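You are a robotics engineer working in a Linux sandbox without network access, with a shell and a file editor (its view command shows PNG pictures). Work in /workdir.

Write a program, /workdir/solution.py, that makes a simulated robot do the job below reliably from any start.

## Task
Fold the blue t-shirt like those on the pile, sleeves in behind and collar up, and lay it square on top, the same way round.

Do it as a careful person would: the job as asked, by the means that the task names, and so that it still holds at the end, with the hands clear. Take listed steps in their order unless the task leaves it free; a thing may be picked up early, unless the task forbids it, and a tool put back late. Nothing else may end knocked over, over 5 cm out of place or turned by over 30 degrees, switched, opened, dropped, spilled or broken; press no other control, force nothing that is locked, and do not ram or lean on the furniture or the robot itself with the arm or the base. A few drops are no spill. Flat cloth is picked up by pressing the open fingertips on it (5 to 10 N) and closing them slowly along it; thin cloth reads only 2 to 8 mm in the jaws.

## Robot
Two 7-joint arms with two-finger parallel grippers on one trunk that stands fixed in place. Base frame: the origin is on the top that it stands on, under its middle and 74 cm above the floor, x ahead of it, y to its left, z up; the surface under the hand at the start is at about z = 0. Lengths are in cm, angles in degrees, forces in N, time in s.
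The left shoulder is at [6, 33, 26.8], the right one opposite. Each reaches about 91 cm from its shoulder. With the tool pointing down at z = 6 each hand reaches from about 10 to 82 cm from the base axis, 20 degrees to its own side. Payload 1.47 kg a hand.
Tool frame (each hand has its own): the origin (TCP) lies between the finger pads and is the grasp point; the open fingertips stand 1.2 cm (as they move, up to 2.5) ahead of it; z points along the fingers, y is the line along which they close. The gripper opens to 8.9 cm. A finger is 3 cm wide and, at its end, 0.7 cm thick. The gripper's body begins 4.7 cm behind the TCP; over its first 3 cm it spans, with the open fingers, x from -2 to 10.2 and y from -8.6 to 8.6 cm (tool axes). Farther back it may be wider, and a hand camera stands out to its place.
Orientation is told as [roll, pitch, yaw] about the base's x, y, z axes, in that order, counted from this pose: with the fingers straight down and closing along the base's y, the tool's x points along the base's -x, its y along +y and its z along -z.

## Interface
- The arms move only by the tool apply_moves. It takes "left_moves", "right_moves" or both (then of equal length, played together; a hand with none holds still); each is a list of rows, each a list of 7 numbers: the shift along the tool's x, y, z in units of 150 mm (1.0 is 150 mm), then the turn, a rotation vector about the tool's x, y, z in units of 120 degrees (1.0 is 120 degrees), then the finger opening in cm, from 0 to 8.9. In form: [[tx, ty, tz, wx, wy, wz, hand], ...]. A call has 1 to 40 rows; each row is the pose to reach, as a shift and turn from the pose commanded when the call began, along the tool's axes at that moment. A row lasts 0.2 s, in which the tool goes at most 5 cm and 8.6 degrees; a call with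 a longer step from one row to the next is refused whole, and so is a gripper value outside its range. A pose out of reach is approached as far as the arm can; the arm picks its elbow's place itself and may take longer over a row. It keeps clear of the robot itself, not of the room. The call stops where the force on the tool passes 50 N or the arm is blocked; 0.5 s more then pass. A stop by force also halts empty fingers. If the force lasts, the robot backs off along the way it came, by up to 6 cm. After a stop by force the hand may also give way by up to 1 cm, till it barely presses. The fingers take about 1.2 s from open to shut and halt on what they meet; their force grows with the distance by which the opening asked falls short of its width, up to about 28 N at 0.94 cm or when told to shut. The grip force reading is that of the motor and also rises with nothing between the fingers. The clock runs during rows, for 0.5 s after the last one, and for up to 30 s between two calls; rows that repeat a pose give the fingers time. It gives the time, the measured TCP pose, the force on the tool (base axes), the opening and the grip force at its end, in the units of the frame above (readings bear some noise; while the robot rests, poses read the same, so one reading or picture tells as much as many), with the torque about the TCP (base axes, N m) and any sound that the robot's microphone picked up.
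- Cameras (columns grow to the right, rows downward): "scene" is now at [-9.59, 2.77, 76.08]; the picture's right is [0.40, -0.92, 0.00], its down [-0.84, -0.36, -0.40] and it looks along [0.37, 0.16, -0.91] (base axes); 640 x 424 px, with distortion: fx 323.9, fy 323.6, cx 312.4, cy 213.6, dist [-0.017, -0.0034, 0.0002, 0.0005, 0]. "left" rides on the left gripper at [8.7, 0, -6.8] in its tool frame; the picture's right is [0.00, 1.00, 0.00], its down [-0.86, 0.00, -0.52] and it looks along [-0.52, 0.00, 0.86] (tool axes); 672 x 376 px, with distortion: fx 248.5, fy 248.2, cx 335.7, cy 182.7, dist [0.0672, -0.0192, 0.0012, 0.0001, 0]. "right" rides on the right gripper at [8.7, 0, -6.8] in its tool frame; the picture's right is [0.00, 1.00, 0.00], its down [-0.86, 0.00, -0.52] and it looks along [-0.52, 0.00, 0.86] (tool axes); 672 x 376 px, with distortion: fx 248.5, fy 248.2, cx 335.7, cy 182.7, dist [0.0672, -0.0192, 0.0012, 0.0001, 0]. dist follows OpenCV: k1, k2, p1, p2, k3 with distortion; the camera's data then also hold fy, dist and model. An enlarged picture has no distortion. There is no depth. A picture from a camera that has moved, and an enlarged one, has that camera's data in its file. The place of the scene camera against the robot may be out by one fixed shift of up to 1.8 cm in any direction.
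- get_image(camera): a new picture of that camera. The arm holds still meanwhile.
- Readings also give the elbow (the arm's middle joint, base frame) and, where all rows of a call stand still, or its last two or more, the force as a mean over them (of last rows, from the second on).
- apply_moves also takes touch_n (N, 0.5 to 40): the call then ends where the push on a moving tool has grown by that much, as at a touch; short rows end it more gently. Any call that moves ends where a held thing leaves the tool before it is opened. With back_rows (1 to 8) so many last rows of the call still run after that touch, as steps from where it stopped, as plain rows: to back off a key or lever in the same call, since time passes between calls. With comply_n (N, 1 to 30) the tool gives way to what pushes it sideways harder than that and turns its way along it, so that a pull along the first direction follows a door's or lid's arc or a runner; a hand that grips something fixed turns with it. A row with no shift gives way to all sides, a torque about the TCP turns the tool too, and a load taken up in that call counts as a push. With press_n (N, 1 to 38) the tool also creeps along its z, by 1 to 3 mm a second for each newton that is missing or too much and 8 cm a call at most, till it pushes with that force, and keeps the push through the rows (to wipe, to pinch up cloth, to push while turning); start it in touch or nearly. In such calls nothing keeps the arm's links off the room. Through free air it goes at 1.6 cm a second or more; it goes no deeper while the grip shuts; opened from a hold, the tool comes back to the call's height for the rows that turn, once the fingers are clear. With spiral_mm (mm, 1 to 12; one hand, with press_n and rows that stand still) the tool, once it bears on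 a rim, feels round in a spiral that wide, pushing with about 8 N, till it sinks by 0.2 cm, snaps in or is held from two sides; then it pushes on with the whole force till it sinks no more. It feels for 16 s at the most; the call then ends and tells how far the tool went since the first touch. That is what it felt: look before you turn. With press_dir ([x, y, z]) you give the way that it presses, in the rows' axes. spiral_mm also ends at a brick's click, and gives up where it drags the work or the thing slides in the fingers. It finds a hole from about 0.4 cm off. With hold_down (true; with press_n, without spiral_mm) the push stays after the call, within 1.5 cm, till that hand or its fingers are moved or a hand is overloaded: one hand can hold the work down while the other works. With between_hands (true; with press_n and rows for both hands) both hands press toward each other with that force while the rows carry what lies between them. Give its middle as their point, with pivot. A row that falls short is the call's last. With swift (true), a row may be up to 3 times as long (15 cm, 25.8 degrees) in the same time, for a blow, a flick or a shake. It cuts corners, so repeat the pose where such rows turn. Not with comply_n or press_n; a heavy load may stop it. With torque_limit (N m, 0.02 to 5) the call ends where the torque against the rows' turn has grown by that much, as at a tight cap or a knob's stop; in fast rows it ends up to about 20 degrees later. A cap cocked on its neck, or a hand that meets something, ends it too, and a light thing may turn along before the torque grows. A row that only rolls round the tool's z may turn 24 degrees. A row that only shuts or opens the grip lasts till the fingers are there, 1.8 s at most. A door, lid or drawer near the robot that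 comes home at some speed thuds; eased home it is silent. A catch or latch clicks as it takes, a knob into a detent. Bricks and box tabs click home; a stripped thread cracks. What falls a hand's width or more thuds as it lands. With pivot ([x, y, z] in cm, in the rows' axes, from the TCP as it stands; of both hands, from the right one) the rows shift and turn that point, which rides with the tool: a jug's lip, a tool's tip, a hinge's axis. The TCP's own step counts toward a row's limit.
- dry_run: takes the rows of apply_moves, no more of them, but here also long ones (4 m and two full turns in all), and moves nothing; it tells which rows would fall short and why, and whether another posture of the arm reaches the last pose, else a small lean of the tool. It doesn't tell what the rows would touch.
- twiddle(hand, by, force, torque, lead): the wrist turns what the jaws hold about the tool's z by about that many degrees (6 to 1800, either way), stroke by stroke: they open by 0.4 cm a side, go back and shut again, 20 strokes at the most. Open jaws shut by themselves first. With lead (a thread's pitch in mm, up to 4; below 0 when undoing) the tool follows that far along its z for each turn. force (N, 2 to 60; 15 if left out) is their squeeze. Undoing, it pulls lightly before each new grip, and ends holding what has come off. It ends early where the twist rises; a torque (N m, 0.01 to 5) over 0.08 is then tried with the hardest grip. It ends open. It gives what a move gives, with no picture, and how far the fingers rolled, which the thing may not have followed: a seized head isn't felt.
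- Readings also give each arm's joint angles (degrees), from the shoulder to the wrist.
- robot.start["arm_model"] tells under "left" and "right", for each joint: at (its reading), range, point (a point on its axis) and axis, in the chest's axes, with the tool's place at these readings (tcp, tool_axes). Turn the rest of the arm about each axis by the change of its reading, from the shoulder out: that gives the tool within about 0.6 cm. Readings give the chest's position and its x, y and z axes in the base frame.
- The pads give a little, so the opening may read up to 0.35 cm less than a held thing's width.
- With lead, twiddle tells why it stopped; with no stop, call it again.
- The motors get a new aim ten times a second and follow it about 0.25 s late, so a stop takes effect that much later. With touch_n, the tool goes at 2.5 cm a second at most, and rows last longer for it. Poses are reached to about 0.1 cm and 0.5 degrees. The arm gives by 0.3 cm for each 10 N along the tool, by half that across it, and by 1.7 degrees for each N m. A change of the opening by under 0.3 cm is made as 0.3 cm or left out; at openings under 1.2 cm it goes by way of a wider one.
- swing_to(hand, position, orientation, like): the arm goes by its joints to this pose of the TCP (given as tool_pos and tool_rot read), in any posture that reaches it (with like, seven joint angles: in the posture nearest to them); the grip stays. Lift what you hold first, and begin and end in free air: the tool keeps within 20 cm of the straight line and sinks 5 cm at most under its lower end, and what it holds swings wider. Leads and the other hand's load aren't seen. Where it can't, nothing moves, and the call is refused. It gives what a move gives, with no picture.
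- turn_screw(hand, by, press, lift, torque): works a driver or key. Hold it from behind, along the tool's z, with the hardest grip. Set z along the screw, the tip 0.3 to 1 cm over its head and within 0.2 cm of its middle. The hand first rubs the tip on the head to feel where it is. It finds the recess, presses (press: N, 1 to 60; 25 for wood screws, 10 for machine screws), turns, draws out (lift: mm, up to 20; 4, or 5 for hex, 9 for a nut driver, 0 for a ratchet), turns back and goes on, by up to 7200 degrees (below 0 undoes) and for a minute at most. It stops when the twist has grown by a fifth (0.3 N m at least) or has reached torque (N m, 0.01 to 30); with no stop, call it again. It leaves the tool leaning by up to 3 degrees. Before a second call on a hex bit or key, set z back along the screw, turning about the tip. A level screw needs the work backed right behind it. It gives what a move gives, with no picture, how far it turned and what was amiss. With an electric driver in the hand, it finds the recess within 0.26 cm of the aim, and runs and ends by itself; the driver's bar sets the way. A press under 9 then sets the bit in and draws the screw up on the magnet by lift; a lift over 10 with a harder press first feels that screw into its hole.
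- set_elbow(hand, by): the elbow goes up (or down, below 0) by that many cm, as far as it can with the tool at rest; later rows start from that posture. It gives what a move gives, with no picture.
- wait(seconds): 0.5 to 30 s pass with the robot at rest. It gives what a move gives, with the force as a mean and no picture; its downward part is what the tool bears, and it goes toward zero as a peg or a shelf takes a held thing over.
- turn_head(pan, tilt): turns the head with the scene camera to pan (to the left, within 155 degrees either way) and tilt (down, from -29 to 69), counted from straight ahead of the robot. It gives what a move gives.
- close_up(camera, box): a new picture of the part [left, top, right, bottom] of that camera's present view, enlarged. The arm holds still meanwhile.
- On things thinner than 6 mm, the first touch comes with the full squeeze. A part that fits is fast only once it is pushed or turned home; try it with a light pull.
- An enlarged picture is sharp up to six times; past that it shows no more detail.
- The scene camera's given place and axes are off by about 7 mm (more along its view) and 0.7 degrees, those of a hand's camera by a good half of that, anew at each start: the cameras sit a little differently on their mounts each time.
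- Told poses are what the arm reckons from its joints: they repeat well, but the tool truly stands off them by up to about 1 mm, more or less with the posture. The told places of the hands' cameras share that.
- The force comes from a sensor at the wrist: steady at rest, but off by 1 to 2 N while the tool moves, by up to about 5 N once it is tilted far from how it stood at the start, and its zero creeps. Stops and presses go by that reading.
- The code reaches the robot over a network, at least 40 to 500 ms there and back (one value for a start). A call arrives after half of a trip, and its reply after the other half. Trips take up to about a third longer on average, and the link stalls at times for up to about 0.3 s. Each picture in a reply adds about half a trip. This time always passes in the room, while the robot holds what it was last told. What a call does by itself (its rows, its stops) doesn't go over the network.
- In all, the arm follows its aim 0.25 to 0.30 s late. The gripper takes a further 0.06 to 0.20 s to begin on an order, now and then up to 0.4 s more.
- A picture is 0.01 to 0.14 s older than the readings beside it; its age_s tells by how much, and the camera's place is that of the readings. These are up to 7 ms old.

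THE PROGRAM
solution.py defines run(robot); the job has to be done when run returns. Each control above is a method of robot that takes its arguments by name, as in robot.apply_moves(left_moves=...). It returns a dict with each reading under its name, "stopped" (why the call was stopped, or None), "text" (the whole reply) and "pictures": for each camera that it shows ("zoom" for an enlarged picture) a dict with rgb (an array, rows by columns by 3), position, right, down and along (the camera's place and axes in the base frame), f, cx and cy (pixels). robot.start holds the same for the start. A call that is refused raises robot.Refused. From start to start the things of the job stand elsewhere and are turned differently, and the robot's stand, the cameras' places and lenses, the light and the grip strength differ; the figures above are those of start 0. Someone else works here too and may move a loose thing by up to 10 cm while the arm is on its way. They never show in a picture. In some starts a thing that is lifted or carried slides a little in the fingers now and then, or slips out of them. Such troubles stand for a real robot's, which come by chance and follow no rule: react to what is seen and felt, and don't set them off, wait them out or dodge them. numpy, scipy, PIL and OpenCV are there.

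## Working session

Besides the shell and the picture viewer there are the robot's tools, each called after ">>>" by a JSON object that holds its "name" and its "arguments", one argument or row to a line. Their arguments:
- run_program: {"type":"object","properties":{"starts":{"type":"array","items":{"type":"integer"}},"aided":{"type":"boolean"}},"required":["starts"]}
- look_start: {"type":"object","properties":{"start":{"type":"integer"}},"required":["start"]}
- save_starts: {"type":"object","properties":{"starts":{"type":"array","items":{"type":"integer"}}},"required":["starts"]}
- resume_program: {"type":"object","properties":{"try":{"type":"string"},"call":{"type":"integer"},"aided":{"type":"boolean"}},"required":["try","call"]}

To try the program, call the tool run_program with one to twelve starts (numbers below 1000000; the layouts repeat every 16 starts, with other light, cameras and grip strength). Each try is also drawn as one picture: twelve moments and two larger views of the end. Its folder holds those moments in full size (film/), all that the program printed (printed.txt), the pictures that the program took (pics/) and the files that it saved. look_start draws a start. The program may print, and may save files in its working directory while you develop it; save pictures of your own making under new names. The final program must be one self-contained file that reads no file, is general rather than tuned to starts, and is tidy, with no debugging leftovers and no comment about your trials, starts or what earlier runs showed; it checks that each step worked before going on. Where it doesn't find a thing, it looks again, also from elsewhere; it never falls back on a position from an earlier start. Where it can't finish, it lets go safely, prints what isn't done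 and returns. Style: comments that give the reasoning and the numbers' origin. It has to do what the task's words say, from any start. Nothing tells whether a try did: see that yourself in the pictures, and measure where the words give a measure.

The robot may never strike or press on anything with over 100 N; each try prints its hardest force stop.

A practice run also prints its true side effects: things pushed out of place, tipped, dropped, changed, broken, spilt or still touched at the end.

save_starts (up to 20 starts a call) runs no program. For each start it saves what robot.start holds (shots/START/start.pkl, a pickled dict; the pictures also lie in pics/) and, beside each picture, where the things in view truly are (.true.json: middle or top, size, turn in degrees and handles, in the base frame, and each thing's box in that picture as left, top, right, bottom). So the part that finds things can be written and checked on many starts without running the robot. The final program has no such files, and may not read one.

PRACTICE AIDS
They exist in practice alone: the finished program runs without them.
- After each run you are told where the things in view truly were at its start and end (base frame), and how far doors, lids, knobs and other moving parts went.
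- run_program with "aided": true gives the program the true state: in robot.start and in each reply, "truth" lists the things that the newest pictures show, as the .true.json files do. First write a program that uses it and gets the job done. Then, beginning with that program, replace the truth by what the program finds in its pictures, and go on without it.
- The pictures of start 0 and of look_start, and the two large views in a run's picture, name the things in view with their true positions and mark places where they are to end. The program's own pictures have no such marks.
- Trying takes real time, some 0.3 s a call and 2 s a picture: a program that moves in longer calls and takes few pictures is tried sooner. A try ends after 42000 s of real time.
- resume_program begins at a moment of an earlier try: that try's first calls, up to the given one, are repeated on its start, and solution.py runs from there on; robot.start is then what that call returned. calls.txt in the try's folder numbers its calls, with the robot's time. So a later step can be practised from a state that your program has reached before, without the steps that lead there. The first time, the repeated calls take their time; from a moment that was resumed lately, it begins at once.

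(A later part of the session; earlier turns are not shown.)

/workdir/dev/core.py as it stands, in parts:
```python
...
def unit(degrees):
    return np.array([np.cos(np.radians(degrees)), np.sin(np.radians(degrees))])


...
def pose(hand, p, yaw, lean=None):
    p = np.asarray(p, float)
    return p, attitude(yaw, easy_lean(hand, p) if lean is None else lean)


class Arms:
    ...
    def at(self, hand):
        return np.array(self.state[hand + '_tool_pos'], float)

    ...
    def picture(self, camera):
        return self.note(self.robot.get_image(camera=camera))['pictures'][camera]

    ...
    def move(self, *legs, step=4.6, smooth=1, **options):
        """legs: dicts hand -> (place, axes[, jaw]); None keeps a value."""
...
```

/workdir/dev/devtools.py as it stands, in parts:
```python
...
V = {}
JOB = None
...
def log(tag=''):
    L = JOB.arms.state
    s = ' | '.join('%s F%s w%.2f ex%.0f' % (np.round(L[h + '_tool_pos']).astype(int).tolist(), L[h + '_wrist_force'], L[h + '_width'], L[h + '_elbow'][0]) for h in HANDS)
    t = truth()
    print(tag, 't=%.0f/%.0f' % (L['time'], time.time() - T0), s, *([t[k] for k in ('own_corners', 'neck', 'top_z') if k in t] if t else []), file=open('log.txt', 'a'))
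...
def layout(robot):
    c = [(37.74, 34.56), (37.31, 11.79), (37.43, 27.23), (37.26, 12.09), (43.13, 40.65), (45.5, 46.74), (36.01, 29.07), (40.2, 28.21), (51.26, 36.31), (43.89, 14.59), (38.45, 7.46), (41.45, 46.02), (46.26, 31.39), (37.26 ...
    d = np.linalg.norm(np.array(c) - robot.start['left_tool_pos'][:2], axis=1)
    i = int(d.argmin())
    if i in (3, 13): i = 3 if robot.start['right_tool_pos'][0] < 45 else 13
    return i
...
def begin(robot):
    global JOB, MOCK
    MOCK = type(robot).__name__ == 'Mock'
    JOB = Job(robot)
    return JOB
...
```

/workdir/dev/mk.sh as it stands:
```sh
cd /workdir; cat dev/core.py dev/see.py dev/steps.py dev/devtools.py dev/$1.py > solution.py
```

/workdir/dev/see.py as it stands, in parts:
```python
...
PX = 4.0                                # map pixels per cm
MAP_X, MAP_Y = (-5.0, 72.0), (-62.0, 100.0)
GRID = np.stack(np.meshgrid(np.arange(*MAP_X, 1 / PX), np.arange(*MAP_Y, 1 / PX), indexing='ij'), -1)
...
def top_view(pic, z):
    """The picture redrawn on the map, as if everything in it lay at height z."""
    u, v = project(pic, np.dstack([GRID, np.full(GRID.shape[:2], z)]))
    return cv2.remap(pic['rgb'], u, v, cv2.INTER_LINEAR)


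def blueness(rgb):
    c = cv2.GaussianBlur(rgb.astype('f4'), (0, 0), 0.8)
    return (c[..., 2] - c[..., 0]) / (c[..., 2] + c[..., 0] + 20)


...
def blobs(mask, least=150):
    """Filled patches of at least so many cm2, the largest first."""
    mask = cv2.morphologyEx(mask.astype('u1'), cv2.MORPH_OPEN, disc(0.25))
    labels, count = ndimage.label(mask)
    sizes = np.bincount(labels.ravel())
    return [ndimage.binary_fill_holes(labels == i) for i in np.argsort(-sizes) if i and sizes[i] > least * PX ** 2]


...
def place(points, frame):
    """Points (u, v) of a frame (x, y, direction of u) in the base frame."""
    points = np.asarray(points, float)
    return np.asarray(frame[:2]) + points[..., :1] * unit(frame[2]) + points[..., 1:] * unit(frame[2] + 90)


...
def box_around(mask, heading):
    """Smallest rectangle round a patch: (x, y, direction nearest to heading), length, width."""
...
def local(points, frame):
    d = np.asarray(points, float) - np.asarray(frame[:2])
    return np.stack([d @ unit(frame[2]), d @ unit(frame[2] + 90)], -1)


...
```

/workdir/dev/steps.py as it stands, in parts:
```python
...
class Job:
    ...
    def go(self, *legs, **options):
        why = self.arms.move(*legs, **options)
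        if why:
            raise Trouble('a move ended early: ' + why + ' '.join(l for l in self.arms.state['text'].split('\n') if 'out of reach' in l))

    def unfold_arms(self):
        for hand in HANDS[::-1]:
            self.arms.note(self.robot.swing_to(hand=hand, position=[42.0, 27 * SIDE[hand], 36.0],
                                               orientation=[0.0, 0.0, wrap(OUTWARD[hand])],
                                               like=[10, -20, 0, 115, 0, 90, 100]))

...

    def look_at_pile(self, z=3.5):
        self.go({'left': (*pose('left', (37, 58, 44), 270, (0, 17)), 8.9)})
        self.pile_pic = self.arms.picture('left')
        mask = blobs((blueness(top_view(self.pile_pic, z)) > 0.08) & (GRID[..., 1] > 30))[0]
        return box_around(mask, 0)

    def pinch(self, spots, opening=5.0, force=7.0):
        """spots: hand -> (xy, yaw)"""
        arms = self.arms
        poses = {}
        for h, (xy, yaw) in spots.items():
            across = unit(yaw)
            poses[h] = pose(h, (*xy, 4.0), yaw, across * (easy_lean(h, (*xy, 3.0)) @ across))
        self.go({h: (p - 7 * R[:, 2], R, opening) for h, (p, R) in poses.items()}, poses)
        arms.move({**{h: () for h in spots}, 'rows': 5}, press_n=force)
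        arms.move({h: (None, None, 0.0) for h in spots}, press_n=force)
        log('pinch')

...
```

View /tmp/m.png

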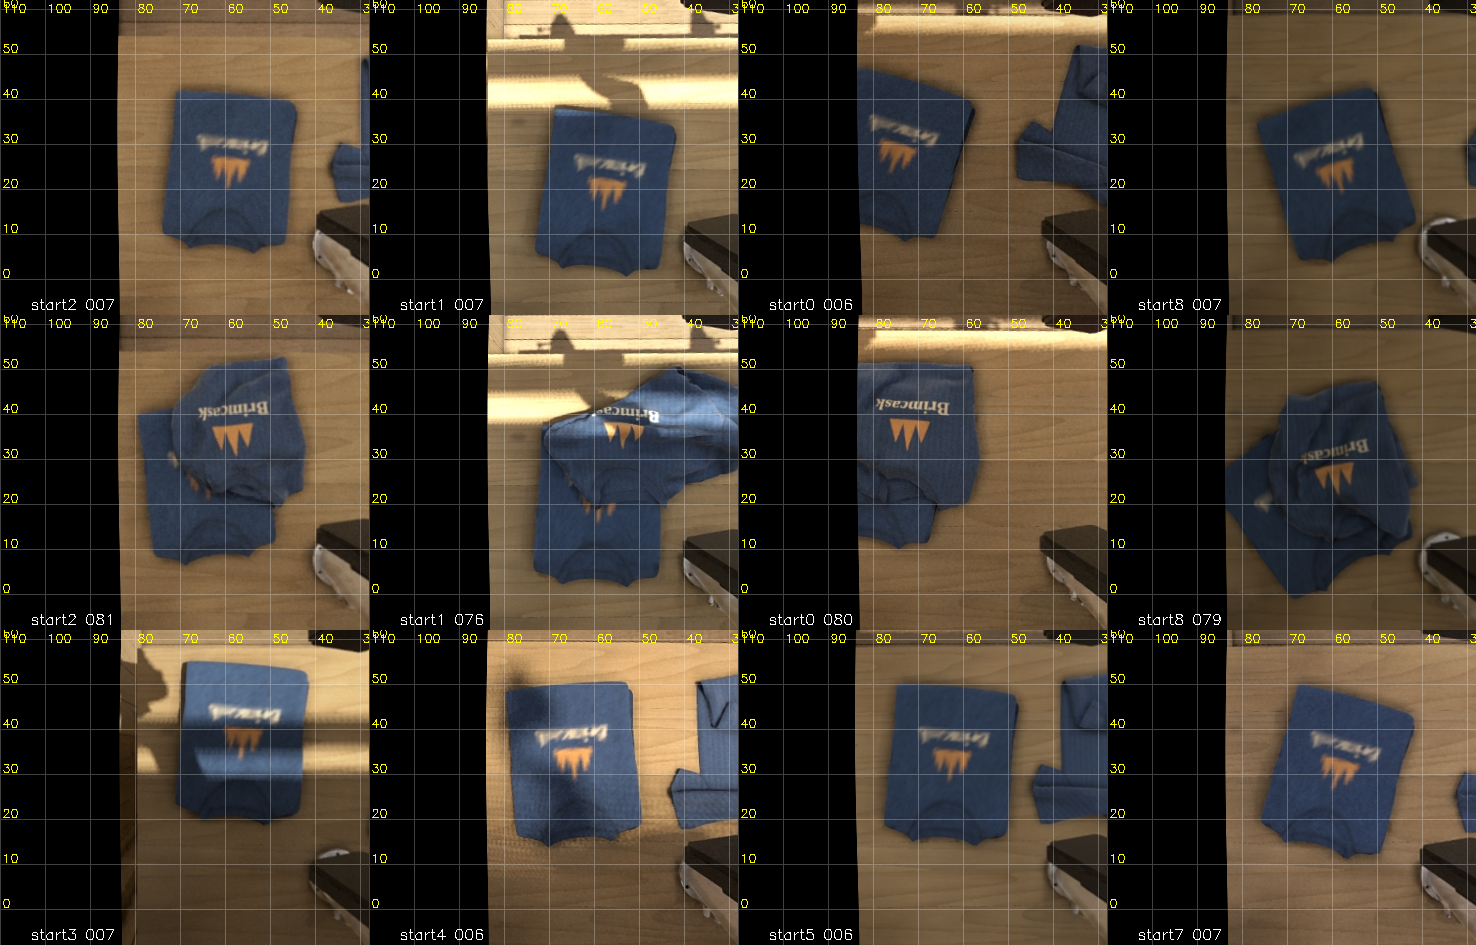

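```bash
cd /workdir && python3 - <<'E'
s=open('dev/steps.py').read()
a=s.index("    def look_at_pile"); b=s.index("    def pinch")
s=s[:a]+'''    def look_at_pile(self, near=(30, 60), z=3.5):
        for _ in range(2):
            self.go({'left': (*pose('left', (max(36, near[0] + 4), near[1] - 1, 44), 270, (0, 19)), 8.9)})
            self.pile_pic = self.arms.picture('left')
            if MOCK: return np.array(V['mockpile'], float), 35, 28
            masks = blobs((blueness(top_view(self.pile_pic, z)) > 0.08) & (GRID[..., 1] > 24))
            mask = min(masks, key=lambda m: np.linalg.norm(GRID[m].mean(0) - near))
            frame, length, width = box_around(mask, 0)
            if abs(frame[1] - near[1]) < 7:
                break
            near = frame[:2]
        return frame, length, width

    def drag_pile(self, pile, goal, force=15.0):
        arms = self.arms
        spot = place((0.5, 0), pile)
        yaw = 270 + pile[2]
        self.go({'left': (*pose('left', (*spot, 16), yaw, (0, 0)), 8.9)}, {'left': pose('left', (*spot, 8.5), yaw, (0, 0))})
        arms.move({'left': (), 'rows': 8}, press_n=force)
        log('pressed')
        z = arms.at('left')[2]
        shift = np.asarray(goal) - pile[:2]
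        self.go({'left': ((*(spot + shift * [0.9, 0.4]), z),)}, {'left': ((*(spot + shift), z),)}, step=2.5, press_n=force)
        log('dragged')
        self.go({'left': (arms.at('left') + [0, 0, 10],)})

    def push_pile(self, pile, side, by, lean=15.0, half=(17.6, 14.0)):
        """side: direction of the push in the pile's frame (0, 90, 180, 270)."""
        arms = self.arms
        d = unit(pile[2] + side)
        reach = half[0] if side % 180 == 0 else half[1]
        start = pile[:2] - d * (reach + 4.5)
        end = pile[:2] - d * (reach + 1.5 - by)
        yaw = {90: 90, 180: 180, 0: 180, 270: 90}[side] + pile[2]
        tilt = d * lean
        self.go({'left': (*pose('left', (*((start + arms.at('left')[:2]) / 2), 22), (yaw + arms.yaw('left')) / 2), 8.9)},
                {'left': pose('left', (*start, 14), yaw, tilt)}, {'left': pose('left', (*start, 2.6), yaw, tilt)})
        self.go({'left': ((*end, 2.6),)}, step=2.5)
        log('pushed')
        self.go({'left': ((*(end - 2 * d), 2.6),)}, {'left': ((*(end - 4 * d), 16),)})

'''+s[b:]
open('dev/steps.py','w').write(s)
s=open('dev/see.py').read()
s=s.replace("MAP_X, MAP_Y = (-5.0, 72.0), (-62.0, 100.0)","MAP_X, MAP_Y = (-12.0, 72.0), (-62.0, 110.0)")
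open('dev/see.py','w').write(s)
s=open('dev/devtools.py').read()
s+='''def piles():
    return [(t['centre'][:2], t['yaw']) for t in JOB.arms.state.get('truth') or [] if 'folded' in t['name'] and 'centre' in t]
def note(*a):
    print(*a, file=open('log.txt', 'a'))
'''
open('dev/devtools.py','w').write(s)
E
cat > dev/x5.py <<'E'
def run(robot):
    job = begin(robot); n = layout(robot)
    V['mockpile'] = [[19, 57.6, -8], [27, 75, -17], [22.3, 58.4, 18], [36.6, 67.6, -10]][n % 4]
    job.unfold_arms()
    home, l, w = job.look_at_pile(); note('home', home.round(1), round(l, 1), round(w, 1), piles())
    goal = np.array([34, 57.0])
    if home[0] > 28: goal[0] = home[0] - 7
    job.drag_pile(home, goal, [12, 18, 25][n % 3])
    if MOCK: V['mockpile'] = [*goal, home[2]]
    p, l, w = job.look_at_pile(goal); note('goal', goal.round(1), 'got', p.round(1), round(l, 1), round(w, 1), piles())
    d = local(home[:2], p)
    for side, by in ((90 if d[1] > 0 else None, abs(d[1])), (180 if d[0] < 0 else 0, abs(d[0]))):
        if side is None or by < 1.5: continue
        job.push_pile(p, side, by, 15 if side in (90, 180) else 0)
        p = np.r_[p[:2] + unit(p[2] + side) * by, p[2]]
        if MOCK: V['mockpile'] = p
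        q, l, w = job.look_at_pile(p[:2]); note('push', side, 'want', p.round(1), 'got', q.round(1), round(l, 1), round(w, 1), piles()); p = q
E
sh dev/mk.sh x5; for s in 0 1 2 3; do echo S $s; python3 dev/kin.py $s | tail -12; done
```

```text
S 0
   mock call 5 left err=0 ang=0 ex=-12 ey=53 j4=164 j4m=116 j6=84 j7=66 j5=36 gap=66 [19. 58.  9.] WALL
   mock call 6 left err=0 ang=0 ex=-7 ey=53 j4=164 j4m=164 j6=44 j7=47 j5=35 gap=66 [19. 58.  9.] WALL
S 1
S 2
   mock call 5 left err=0 ang=0 ex=-8 ey=54 j4=160 j4m=116 j6=84 j7=73 j5=24 gap=66 [23. 59.  8.] WALL
S 3
Traceback (most recent call last):
  File "/workdir/dev/kin.py", line 85, in <module>
    ns['run'](m); print('sim time',m.t)
    ~~~~~~~~~^^^
  File "<string>", line 477, in run
  File "<string>", line 291, in drag_pile
  File "<string>", line 249, in go
  File "<string>", line 109, in move
TypeError: unsupported operand type(s) for -: 'tuple' and 'tuple'
Traceback (most recent call last):
  File "/workdir/dev/kin.py", line 85, in <module>
    ns['run'](m); print('sim time',m.t)
    ~~~~~~~~~^^^
  File "<string>", line 477, in run
  File "<string>", line 291, in drag_pile
  File "<string>", line 249, in go
  File "<string>", line 109, in move
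TypeError: unsupported operand type(s) for -: 'tuple' and 'tuple'
Traceback (most recent call last):
  File "/workdir/dev/kin.py", line 85, in <module>
    ns['run'](m); print('sim time',m.t)
    ~~~~~~~~~^^^
  File "<string>", line 477, in run
  File "<string>", line 291, in drag_pile
  File "<string>", line 249, in go
  File "<string>", line 109, in move
TypeError: unsupported operand type(s) for -: 'tuple' and 'tuple'
Traceback (most recent call last):
  File "/workdir/dev/kin.py", line 85, in <module>
    ns['run'](m); print('sim time',m.t)
    ~~~~~~~~~^^^
  File "<string>", line 477, in run
  File "<string>", line 291, in drag_pile
  File "<string>", line 249, in go
  File "<string>", line 109, in move
TypeError: unsupported operand type(s) for -: 'tuple' and 'tuple'
```

```bash
cd /workdir && ls && wc -l dev/*.py && cat dev/mk.sh
```

```text
dev
log.txt
pics
runs
shots
solution.py
start0
  123 dev/core.py
   33 dev/devtools.py
   15 dev/e1.py
   15 dev/e2.py
   42 dev/e3.py
   21 dev/e4.py
   30 dev/e5.py
   85 dev/kin.py
  102 dev/lib0.py
   13 dev/mont.py
    9 dev/o.py
  112 dev/see.py
  201 dev/steps.py
   29 dev/vis.py
   12 dev/x1.py
   18 dev/x2.py
   84 dev/x3.py
   33 dev/x4.py
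   17 dev/x5.py
  994 total
cd /workdir; cat dev/core.py dev/see.py dev/steps.py dev/devtools.py dev/$1.py > solution.py
```

```bash
cd /workdir && cat dev/core.py
```

```text
import cv2
import numpy as np
from scipy import ndimage, optimize
from scipy.spatial.transform import Rotation

HANDS = ('left', 'right')
SIDE = {'left': 1.0, 'right': -1.0}
SHOULDER = {'left': np.array([6.0, 33.0]), 'right': np.array([6.0, -33.0])}
DOWN = np.diag([-1.0, 1.0, -1.0])      # tool axes at orientation [0, 0, 0]


class Trouble(Exception):
    """A step did not work out."""


def unit(degrees):
    return np.array([np.cos(np.radians(degrees)), np.sin(np.radians(degrees))])


def bearing(v):
    return float(np.degrees(np.arctan2(v[1], v[0])))


def wrap(degrees, period=360.0):
    return (degrees + period / 2) % period - period / 2


def attitude(yaw, lean=(0.0, 0.0)):
    """Tool axes: fingers down, turned by yaw, then their tips swung toward the
    level vector `lean` by its length in degrees."""
    swing = Rotation.from_rotvec(np.radians([lean[1], -lean[0], 0.0]))
    return (swing * Rotation.from_euler('z', yaw, degrees=True)).as_matrix() @ DOWN


def easy_lean(hand, p):
    """The lean that keeps the wrist where the arm is at ease."""
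    out = np.asarray(p[:2], float) - SHOULDER[hand]
    r = np.linalg.norm(out)
    near = np.interp(p[2], [3, 15, 40, 55], [29, 34, 34, 26])
    far = np.interp(p[2], [3, 25, 40, 52, 60, 72], [66, 63, 55, 44, 30, 5])
    angle = -min(32.0, 2.2 * max(0.0, near - r)) * (p[2] < 56) + min(65.0, 2.0 * max(0.0, r - far))
    return out / r * angle


def pose(hand, p, yaw, lean=None):
    p = np.asarray(p, float)
    return p, attitude(yaw, easy_lean(hand, p) if lean is None else lean)


class Arms:
    """Moves in base-frame poses on top of the robot's relative rows."""

    def __init__(self, robot):
        self.robot = robot
        self.state = robot.start
        self.jaw = {h: robot.start[h + '_width'] if robot.start[h + '_width'] > 2 else 0.0 for h in HANDS}

    def note(self, reply):
        if 'left_tool_pos' in reply:
            self.state = reply
        return reply

    def at(self, hand):
        return np.array(self.state[hand + '_tool_pos'], float)

    def axes(self, hand):
        return Rotation.from_euler('xyz', self.state[hand + '_tool_rot'], degrees=True).as_matrix() @ DOWN

    def yaw(self, hand):
        R = self.axes(hand) @ DOWN.T
        middle = 195 - 35 * SIDE[hand]
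        return middle + wrap(np.degrees(np.arctan2(R[1, 0] - R[0, 1], R[0, 0] + R[1, 1])) - middle)

    def width(self, hand):
        return self.state[hand + '_width']

    def force(self, hand):
        return np.array(self.state[hand + '_wrist_force'], float)

    def picture(self, camera):
        return self.note(self.robot.get_image(camera=camera))['pictures'][camera]

    def play(self, tracks, **options):
        count = len(next(iter(tracks.values())))
        for first in range(0, count, 40):
            moves = {}
            for hand, track in tracks.items():
                p0, R0 = self.at(hand), self.axes(hand)
                moves[hand + '_moves'] = [
                    [*(R0.T @ (p - p0) / 15).tolist(),
                     *(Rotation.from_matrix(R0.T @ R).as_rotvec(degrees=True) / 120).tolist(),
                     float(np.clip(jaw, 0, 8.9))] for p, R, jaw in track[first:first + 40]]
                self.jaw[hand] = moves[hand + '_moves'][-1][6]
            reply = self.note(self.robot.apply_moves(**moves, **options))
            if reply['stopped'] or 'out of reach' in reply['text']:
                return reply['stopped'] or 'out of reach'
        return None

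    def move(self, *legs, step=4.6, smooth=1, **options):
        """legs: dicts hand -> (place, axes[, jaw]); None keeps a value."""
        hands = [h for h in HANDS if any(h in leg for leg in legs)]
        now = {h: (self.at(h), self.axes(h), self.jaw[h]) for h in hands}
        tracks = {h: [now[h]] * (smooth - 1) for h in hands}
        for leg in legs:
            goal = {h: tuple(a if b is None else b for a, b in zip(now[h], (*leg.get(h, ()), None, None, None)))
                    for h in hands}
            spin = {h: Rotation.from_matrix(goal[h][1] @ now[h][1].T).as_rotvec() for h in hands}
            rows = int(np.ceil(max([leg.get('rows', 1)] +
                                   [np.linalg.norm(goal[h][0] - now[h][0]) / leg.get('step', step) for h in hands] +
                                   [np.degrees(np.linalg.norm(spin[h])) / 8.0 for h in hands])))
            for h in hands:
                for f in np.arange(1, rows + 1) / rows:
                    tracks[h].append((now[h][0] + f * (goal[h][0] - now[h][0]),
                                      Rotation.from_rotvec(f * spin[h]).as_matrix() @ now[h][1],
                                      now[h][2] + f * (goal[h][2] - now[h][2])))
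            now = goal
        if smooth > 1:
            for h in hands:
                t = tracks[h] + [now[h]] * (smooth - 1)
                tracks[h] = [(np.mean([r[0] for r in w], axis=0),
                              Rotation.from_matrix([r[1] for r in w]).mean().as_matrix(), w[smooth // 2][2])
                             for w in (t[i:i + smooth] for i in range(len(t) - smooth + 1))]
        return self.play(tracks, **options)
```

```bash
cd /workdir && cat dev/steps.py
```

```text
TOP_EDGE = [(5.0, -19), (1.7, -9.2), (0, -7.3), (1.5, -5), (2.2, 0), (1.5, 5), (0, 7.3), (1.7, 9.2), (5.0, 19)]
OUTWARD = {'left': 270.0, 'right': 90.0}
SWING = 6


class Job:
    def __init__(self, robot):
        self.robot = robot
        self.arms = Arms(robot)

    def go(self, *legs, **options):
        why = self.arms.move(*legs, **options)
        if why:
            raise Trouble('a move ended early: ' + why + ' '.join(l for l in self.arms.state['text'].split('\n') if 'out of reach' in l))

    def unfold_arms(self):
        for hand in HANDS[::-1]:
            self.arms.note(self.robot.swing_to(hand=hand, position=[42.0, 27 * SIDE[hand], 36.0],
                                               orientation=[0.0, 0.0, wrap(OUTWARD[hand])],
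                                               like=[10, -20, 0, 115, 0, 90, 100]))

    def survey(self, z=0.4):
        arms = self.arms
        goal = {h: np.array([42, 27 * SIDE[h], 36]) for h in HANDS}
        self.go({h: pose(h, (arms.at(h) + goal[h]) / 2, (arms.yaw(h) + OUTWARD[h]) / 2) for h in HANDS},
                {h: (*pose(h, goal[h], OUTWARD[h]), 8.9) for h in HANDS})
        self.pics = [self.arms.picture(h) for h in HANDS]
        blue = np.where(GRID[..., 1] > 0, *[blueness(top_view(p, z)) for p in self.pics]) > 0.08
        found = blobs(blue & (GRID[..., 1] < 43))
        return found[0]

    def look_at_pile(self, near=(30, 60), z=3.5):
        for _ in range(2):
            self.go({'left': (*pose('left', (max(36, near[0] + 4), near[1] - 1, 44), 270, (0, 19)), 8.9)})
            self.pile_pic = self.arms.picture('left')
            if MOCK: return np.array(V['mockpile'], float), 35, 28
            masks = blobs((blueness(top_view(self.pile_pic, z)) > 0.08) & (GRID[..., 1] > 24))
            mask = min(masks, key=lambda m: np.linalg.norm(GRID[m].mean(0) - near))
            frame, length, width = box_around(mask, 0)
            if abs(frame[1] - near[1]) < 7:
                break
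            near = frame[:2]
        return frame, length, width

    def drag_pile(self, pile, goal, force=15.0):
        arms = self.arms
        spot = place((0.5, 0), pile)
        yaw = 270 + pile[2]
        self.go({'left': (*pose('left', (*spot, 16), yaw, (0, 0)), 8.9)}, {'left': pose('left', (*spot, 8.5), yaw, (0, 0))})
        arms.move({'left': (), 'rows': 8}, press_n=force)
        log('pressed')
        z = arms.at('left')[2]
        shift = np.asarray(goal) - pile[:2]
        self.go({'left': ((*(spot + shift * [0.9, 0.4]), z),)}, {'left': ((*(spot + shift), z),)}, step=2.5, press_n=force)
        log('dragged')
        self.go({'left': (arms.at('left') + [0, 0, 10],)})

    def push_pile(self, pile, side, by, lean=15.0, half=(17.6, 14.0)):
        """side: direction of the push in the pile's frame (0, 90, 180, 270)."""
        arms = self.arms
        d = unit(pile[2] + side)
        reach = half[0] if side % 180 == 0 else half[1]
        start = pile[:2] - d * (reach + 4.5)
        end = pile[:2] - d * (reach + 1.5 - by)
        yaw = {90: 90, 180: 180, 0: 180, 270: 90}[side] + pile[2]
        tilt = d * lean
        self.go({'left': (*pose('left', (*((start + arms.at('left')[:2]) / 2), 22), (yaw + arms.yaw('left')) / 2), 8.9)},
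                {'left': pose('left', (*start, 14), yaw, tilt)}, {'left': pose('left', (*start, 2.6), yaw, tilt)})
        self.go({'left': ((*end, 2.6),)}, step=2.5)
        log('pushed')
        self.go({'left': ((*(end - 2 * d), 2.6),)}, {'left': ((*(end - 4 * d), 16),)})

    def pinch(self, spots, opening=5.0, force=7.0):
        """spots: hand -> (xy, yaw)"""
        arms = self.arms
        poses = {}
        for h, (xy, yaw) in spots.items():
            across = unit(yaw)
            poses[h] = pose(h, (*xy, 4.0), yaw, across * (easy_lean(h, (*xy, 3.0)) @ across))
        self.go({h: (p - 7 * R[:, 2], R, opening) for h, (p, R) in poses.items()}, poses)
        arms.move({**{h: () for h in spots}, 'rows': 5}, press_n=force)
        arms.move({h: (None, None, 0.0) for h in spots}, press_n=force)
        log('pinch')

    def let_go(self, hands=HANDS, opening=4.0):
        arms = self.arms
        self.go({h: (None, None, opening) for h in hands},
                {h: (arms.at(h) + [0, 0, 9],) for h in hands})

    @staticmethod
    def pair(x, half, z, y=0.0, yaws=OUTWARD, **extra):
        return {**{h: pose(h, (x, y + half * SIDE[h], z), yaws[h]) for h in HANDS}, **extra}

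    def shake_out(self, mask):
        points = GRID[cv2.erode(mask.astype('u1'), disc(2.6)) > 0]
        spots = {h: points[np.argmax(points @ unit(42 * SIDE[h]))] for h in HANDS}
        half = np.linalg.norm(spots['left'] - spots['right']) / 2
        self.pinch({h: (spots[h], OUTWARD[h]) for h in HANDS})
        self.go(self.pair(46, half, 25), self.pair(41, half, 52), self.pair(29, half, 54, rows=4), self.pair(29, half, 54, rows=3),
                self.pair(54, half, 27), self.pair(51, half, 5), smooth=SWING)
        log('laid')
        self.let_go()

    def spread_hem(self, collar):
        half = V.get('half2', 21.0)
        yaws = V.get('yaws2', OUTWARD)
        spots = {h: place((V.get('u2', 7.7), half * SIDE[h]), collar) for h in HANDS}
        self.pinch({h: (spots[h], yaws[h] + collar[2]) for h in HANDS}, V.get('open2', 5.0))
        half -= V.get('less2', 0)
        P = lambda x, z, **k: self.pair(x, half + 0.3, z, y=-3, yaws=yaws, **k)
        self.go(P(38, 20), P(42, 50), P(47, 62), P(47, 66), P(47, 66, rows=2), P(46, 60), P(32, 51), P(30, 45), P(33, 18), P(21, 6), P(21, 5), P(21 + V.get('back2', 4), 3.5, rows=3), smooth=4)
        log('laid')
        self.let_go()
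        return np.array([14.0 + V.get('back2', 4), -3, 0])

    @staticmethod
    def span(centre, heading, length, yaws, lean=None, **extra):
        """Both hands `length` apart, the left one toward `heading` from the centre."""
        offset = np.r_[unit(heading), 0] * length / 2
        return {**{h: pose(h, centre + offset * SIDE[h], yaws[h], lean) for h in HANDS}, **extra}

    def fold_sides(self, collar, mask):
        arms = self.arms
        shoulder = place((5.8, 14.3), collar)
        line = np.stack([np.arange(shoulder[0] + 10, 65, 0.25)] * 2, -1)
        line[:, 1] = shoulder[1]
        hem = line[inside_by(mask)(line) > 2.5][-1] if not MOCK else np.array([48, shoulder[1]])
        log('grips %s %s' % (shoulder.round(1), hem.round(1)))
        yaws = {'left': 180, 'right': 180}
        self.pinch({'left': (shoulder, yaws['left']), 'right': (hem, yaws['right'])}, V.get('open3', 5.0), V.get('force3', 8.0))
        mid = (shoulder + hem) / 2
        S = lambda x, y, z, turn, length, **k: self.span(np.array([x, y, z], float), 180 - turn, length, {h: yaws[h] - turn for h in HANDS}, **k)
        Y = -3
        self.go(S(mid[0] + 4, mid[1], 16, 0, 36), S(41, 5, 32, 35, 48), S(42, Y, 46, 70, 52), S(43, Y, 54, 90, 53), smooth=SWING)
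        arms.move(S(43, Y, 54, 90, 66), step=1.0, touch_n=2.5)
        length = np.linalg.norm(arms.at('left') - arms.at('right'))
        log('taut %.1f' % length)
        length -= 0.8
        self.go(S(42, Y, 48, 90, length), S(23.5, Y, 31, 90, length), smooth=3)
        self.go(S(42, Y, 15, 90, length), S(51.5, Y, 3.2, 90, length, lean=(-35, 0)), smooth=3)
        log('laid')
        self.back_off()

    def back_off(self, hands=HANDS, opening=3.0):
        arms = self.arms
        self.go({h: (None, None, opening) for h in hands}, {h: (arms.at(h) - 8 * arms.axes(h)[:, 2],) for h in hands})

    @staticmethod
    def hold(x, y, z, heading, half, leans=(None, None), **extra):
        """Hands either side of (x, y) across a cloth whose u points to heading."""
        offset = np.r_[unit(heading + 90), 0] * half
        return {**{h: pose(h, np.array([x, y, z]) + offset * SIDE[h], 270 + heading, lean) for h, lean in zip(HANDS, leans)}, **extra}

    def fold_half(self, mask):
        f, l, w = box_around(mask, -90)
        log('strip %s %.1f %.1f' % (f.round(1), l, w))
        L = V.get('L', 37.2)
        u = -l / 2 + L
        lo, hi = edges_at(mask, f, u)
        spots = {'left': place((u, hi - 2.3), f), 'right': place((u, lo + 2.3), f)}
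        half = (hi - lo) / 2 - 2.0
        x, y = (spots['left'] + spots['right']) / 2
        self.pinch({h: (spots[h], 270 + f[2]) for h in HANDS}, V.get('open4', 4.0))
        top = 67.3 - L + V.get('dz4', 1.0)
        H = lambda x, y, z, heading, *a, **k: self.hold(x, y, z, heading, half, *a, **k)
        if V.get('turn', 'table') == 'table':
            self.go(H(x, y + 12, 16, -90, (None, (0, 25))), H(x, y + 24, top, -90, (None, (0, 40))), H(x, y + 24, top, -90, (None, (0, 40))),
                    H(x, y + 6, top - 14, -90, (None, (0, 15))), H(x, y - 7, 5, -90), smooth=V.get('smooth4', 2))
            log('laid'); shot((150, 150, 490, 375))
            self.go(H(x + 5, y - 8, 5, -72), H(x + 11, y - 6, 5, -45), H(x + 15, y, 5, -20), H(x + 15, y + 6, 4.5, 0), H(x + 15, y + 6, 3.6, 0, ((-25, 0),) * 2), step=3.0)
        else:
            self.go(H(x, y + 12, 16, -85, (None, (0, 25))), H(x - 6, y + 20, top - 5, -50, (None, (0, 25))), H(24, y + 18, top - 3, -10), H(21, y + 17, top, 0),
                    H(38, y + 17, top - 13, 0), H(52, y + 17, 3.6, 0, ((-25, 0),) * 2), smooth=V.get('smooth4', 3))
        log('turned')
        self.back_off()

    def slide(self, mask, pile):
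        f, l, w = box_around(mask, 0)
        log('packet %s %.1f %.1f' % (f.round(1), l, w))
        u = V.get('u5', 1.5)
        lo, hi = edges_at(mask, f, u)
        v = hi - V.get('in5', 2.8)
        spot = place((u, v), f)
        yaw = V.get('yaw5', 180)
        self.go({'left': pose('left', (*spot, 25), yaw + f[2])})
        self.pinch({'left': (spot, yaw + f[2])}, V.get('open5', 5.0), 9.0)
        goal = place((u, v), pile)
        side = unit(pile[2] + 90)
        near = place((-18.6, -14.3), pile)[0]
        goal = goal + unit(pile[2]) * max(0, 12 - near)
        before = goal - side * 36
        before[0] = max(before[0], 35)
        z = V.get('z5', 13)
        P = lambda p, z, heading: {'left': pose('left', (*p, z), yaw + heading)}
        self.go(P((spot + before) / 2, z * 0.7, f[2]), P(before, z, pile[2]), P(goal - side * 26, z + 1, pile[2]), step=3.0, smooth=2)
        log('climbing'); self.arms.note(self.robot.turn_head(pan=35, tilt=52)); self.arms.picture('scene')
        self.go(P(goal - side * 16, z, pile[2]), P(goal - side * 4, 7.8, pile[2]), P(goal, 7.4, pile[2]), step=3.0, smooth=2)
        log('slid')
        self.back_off(['left'], 4.0)
```

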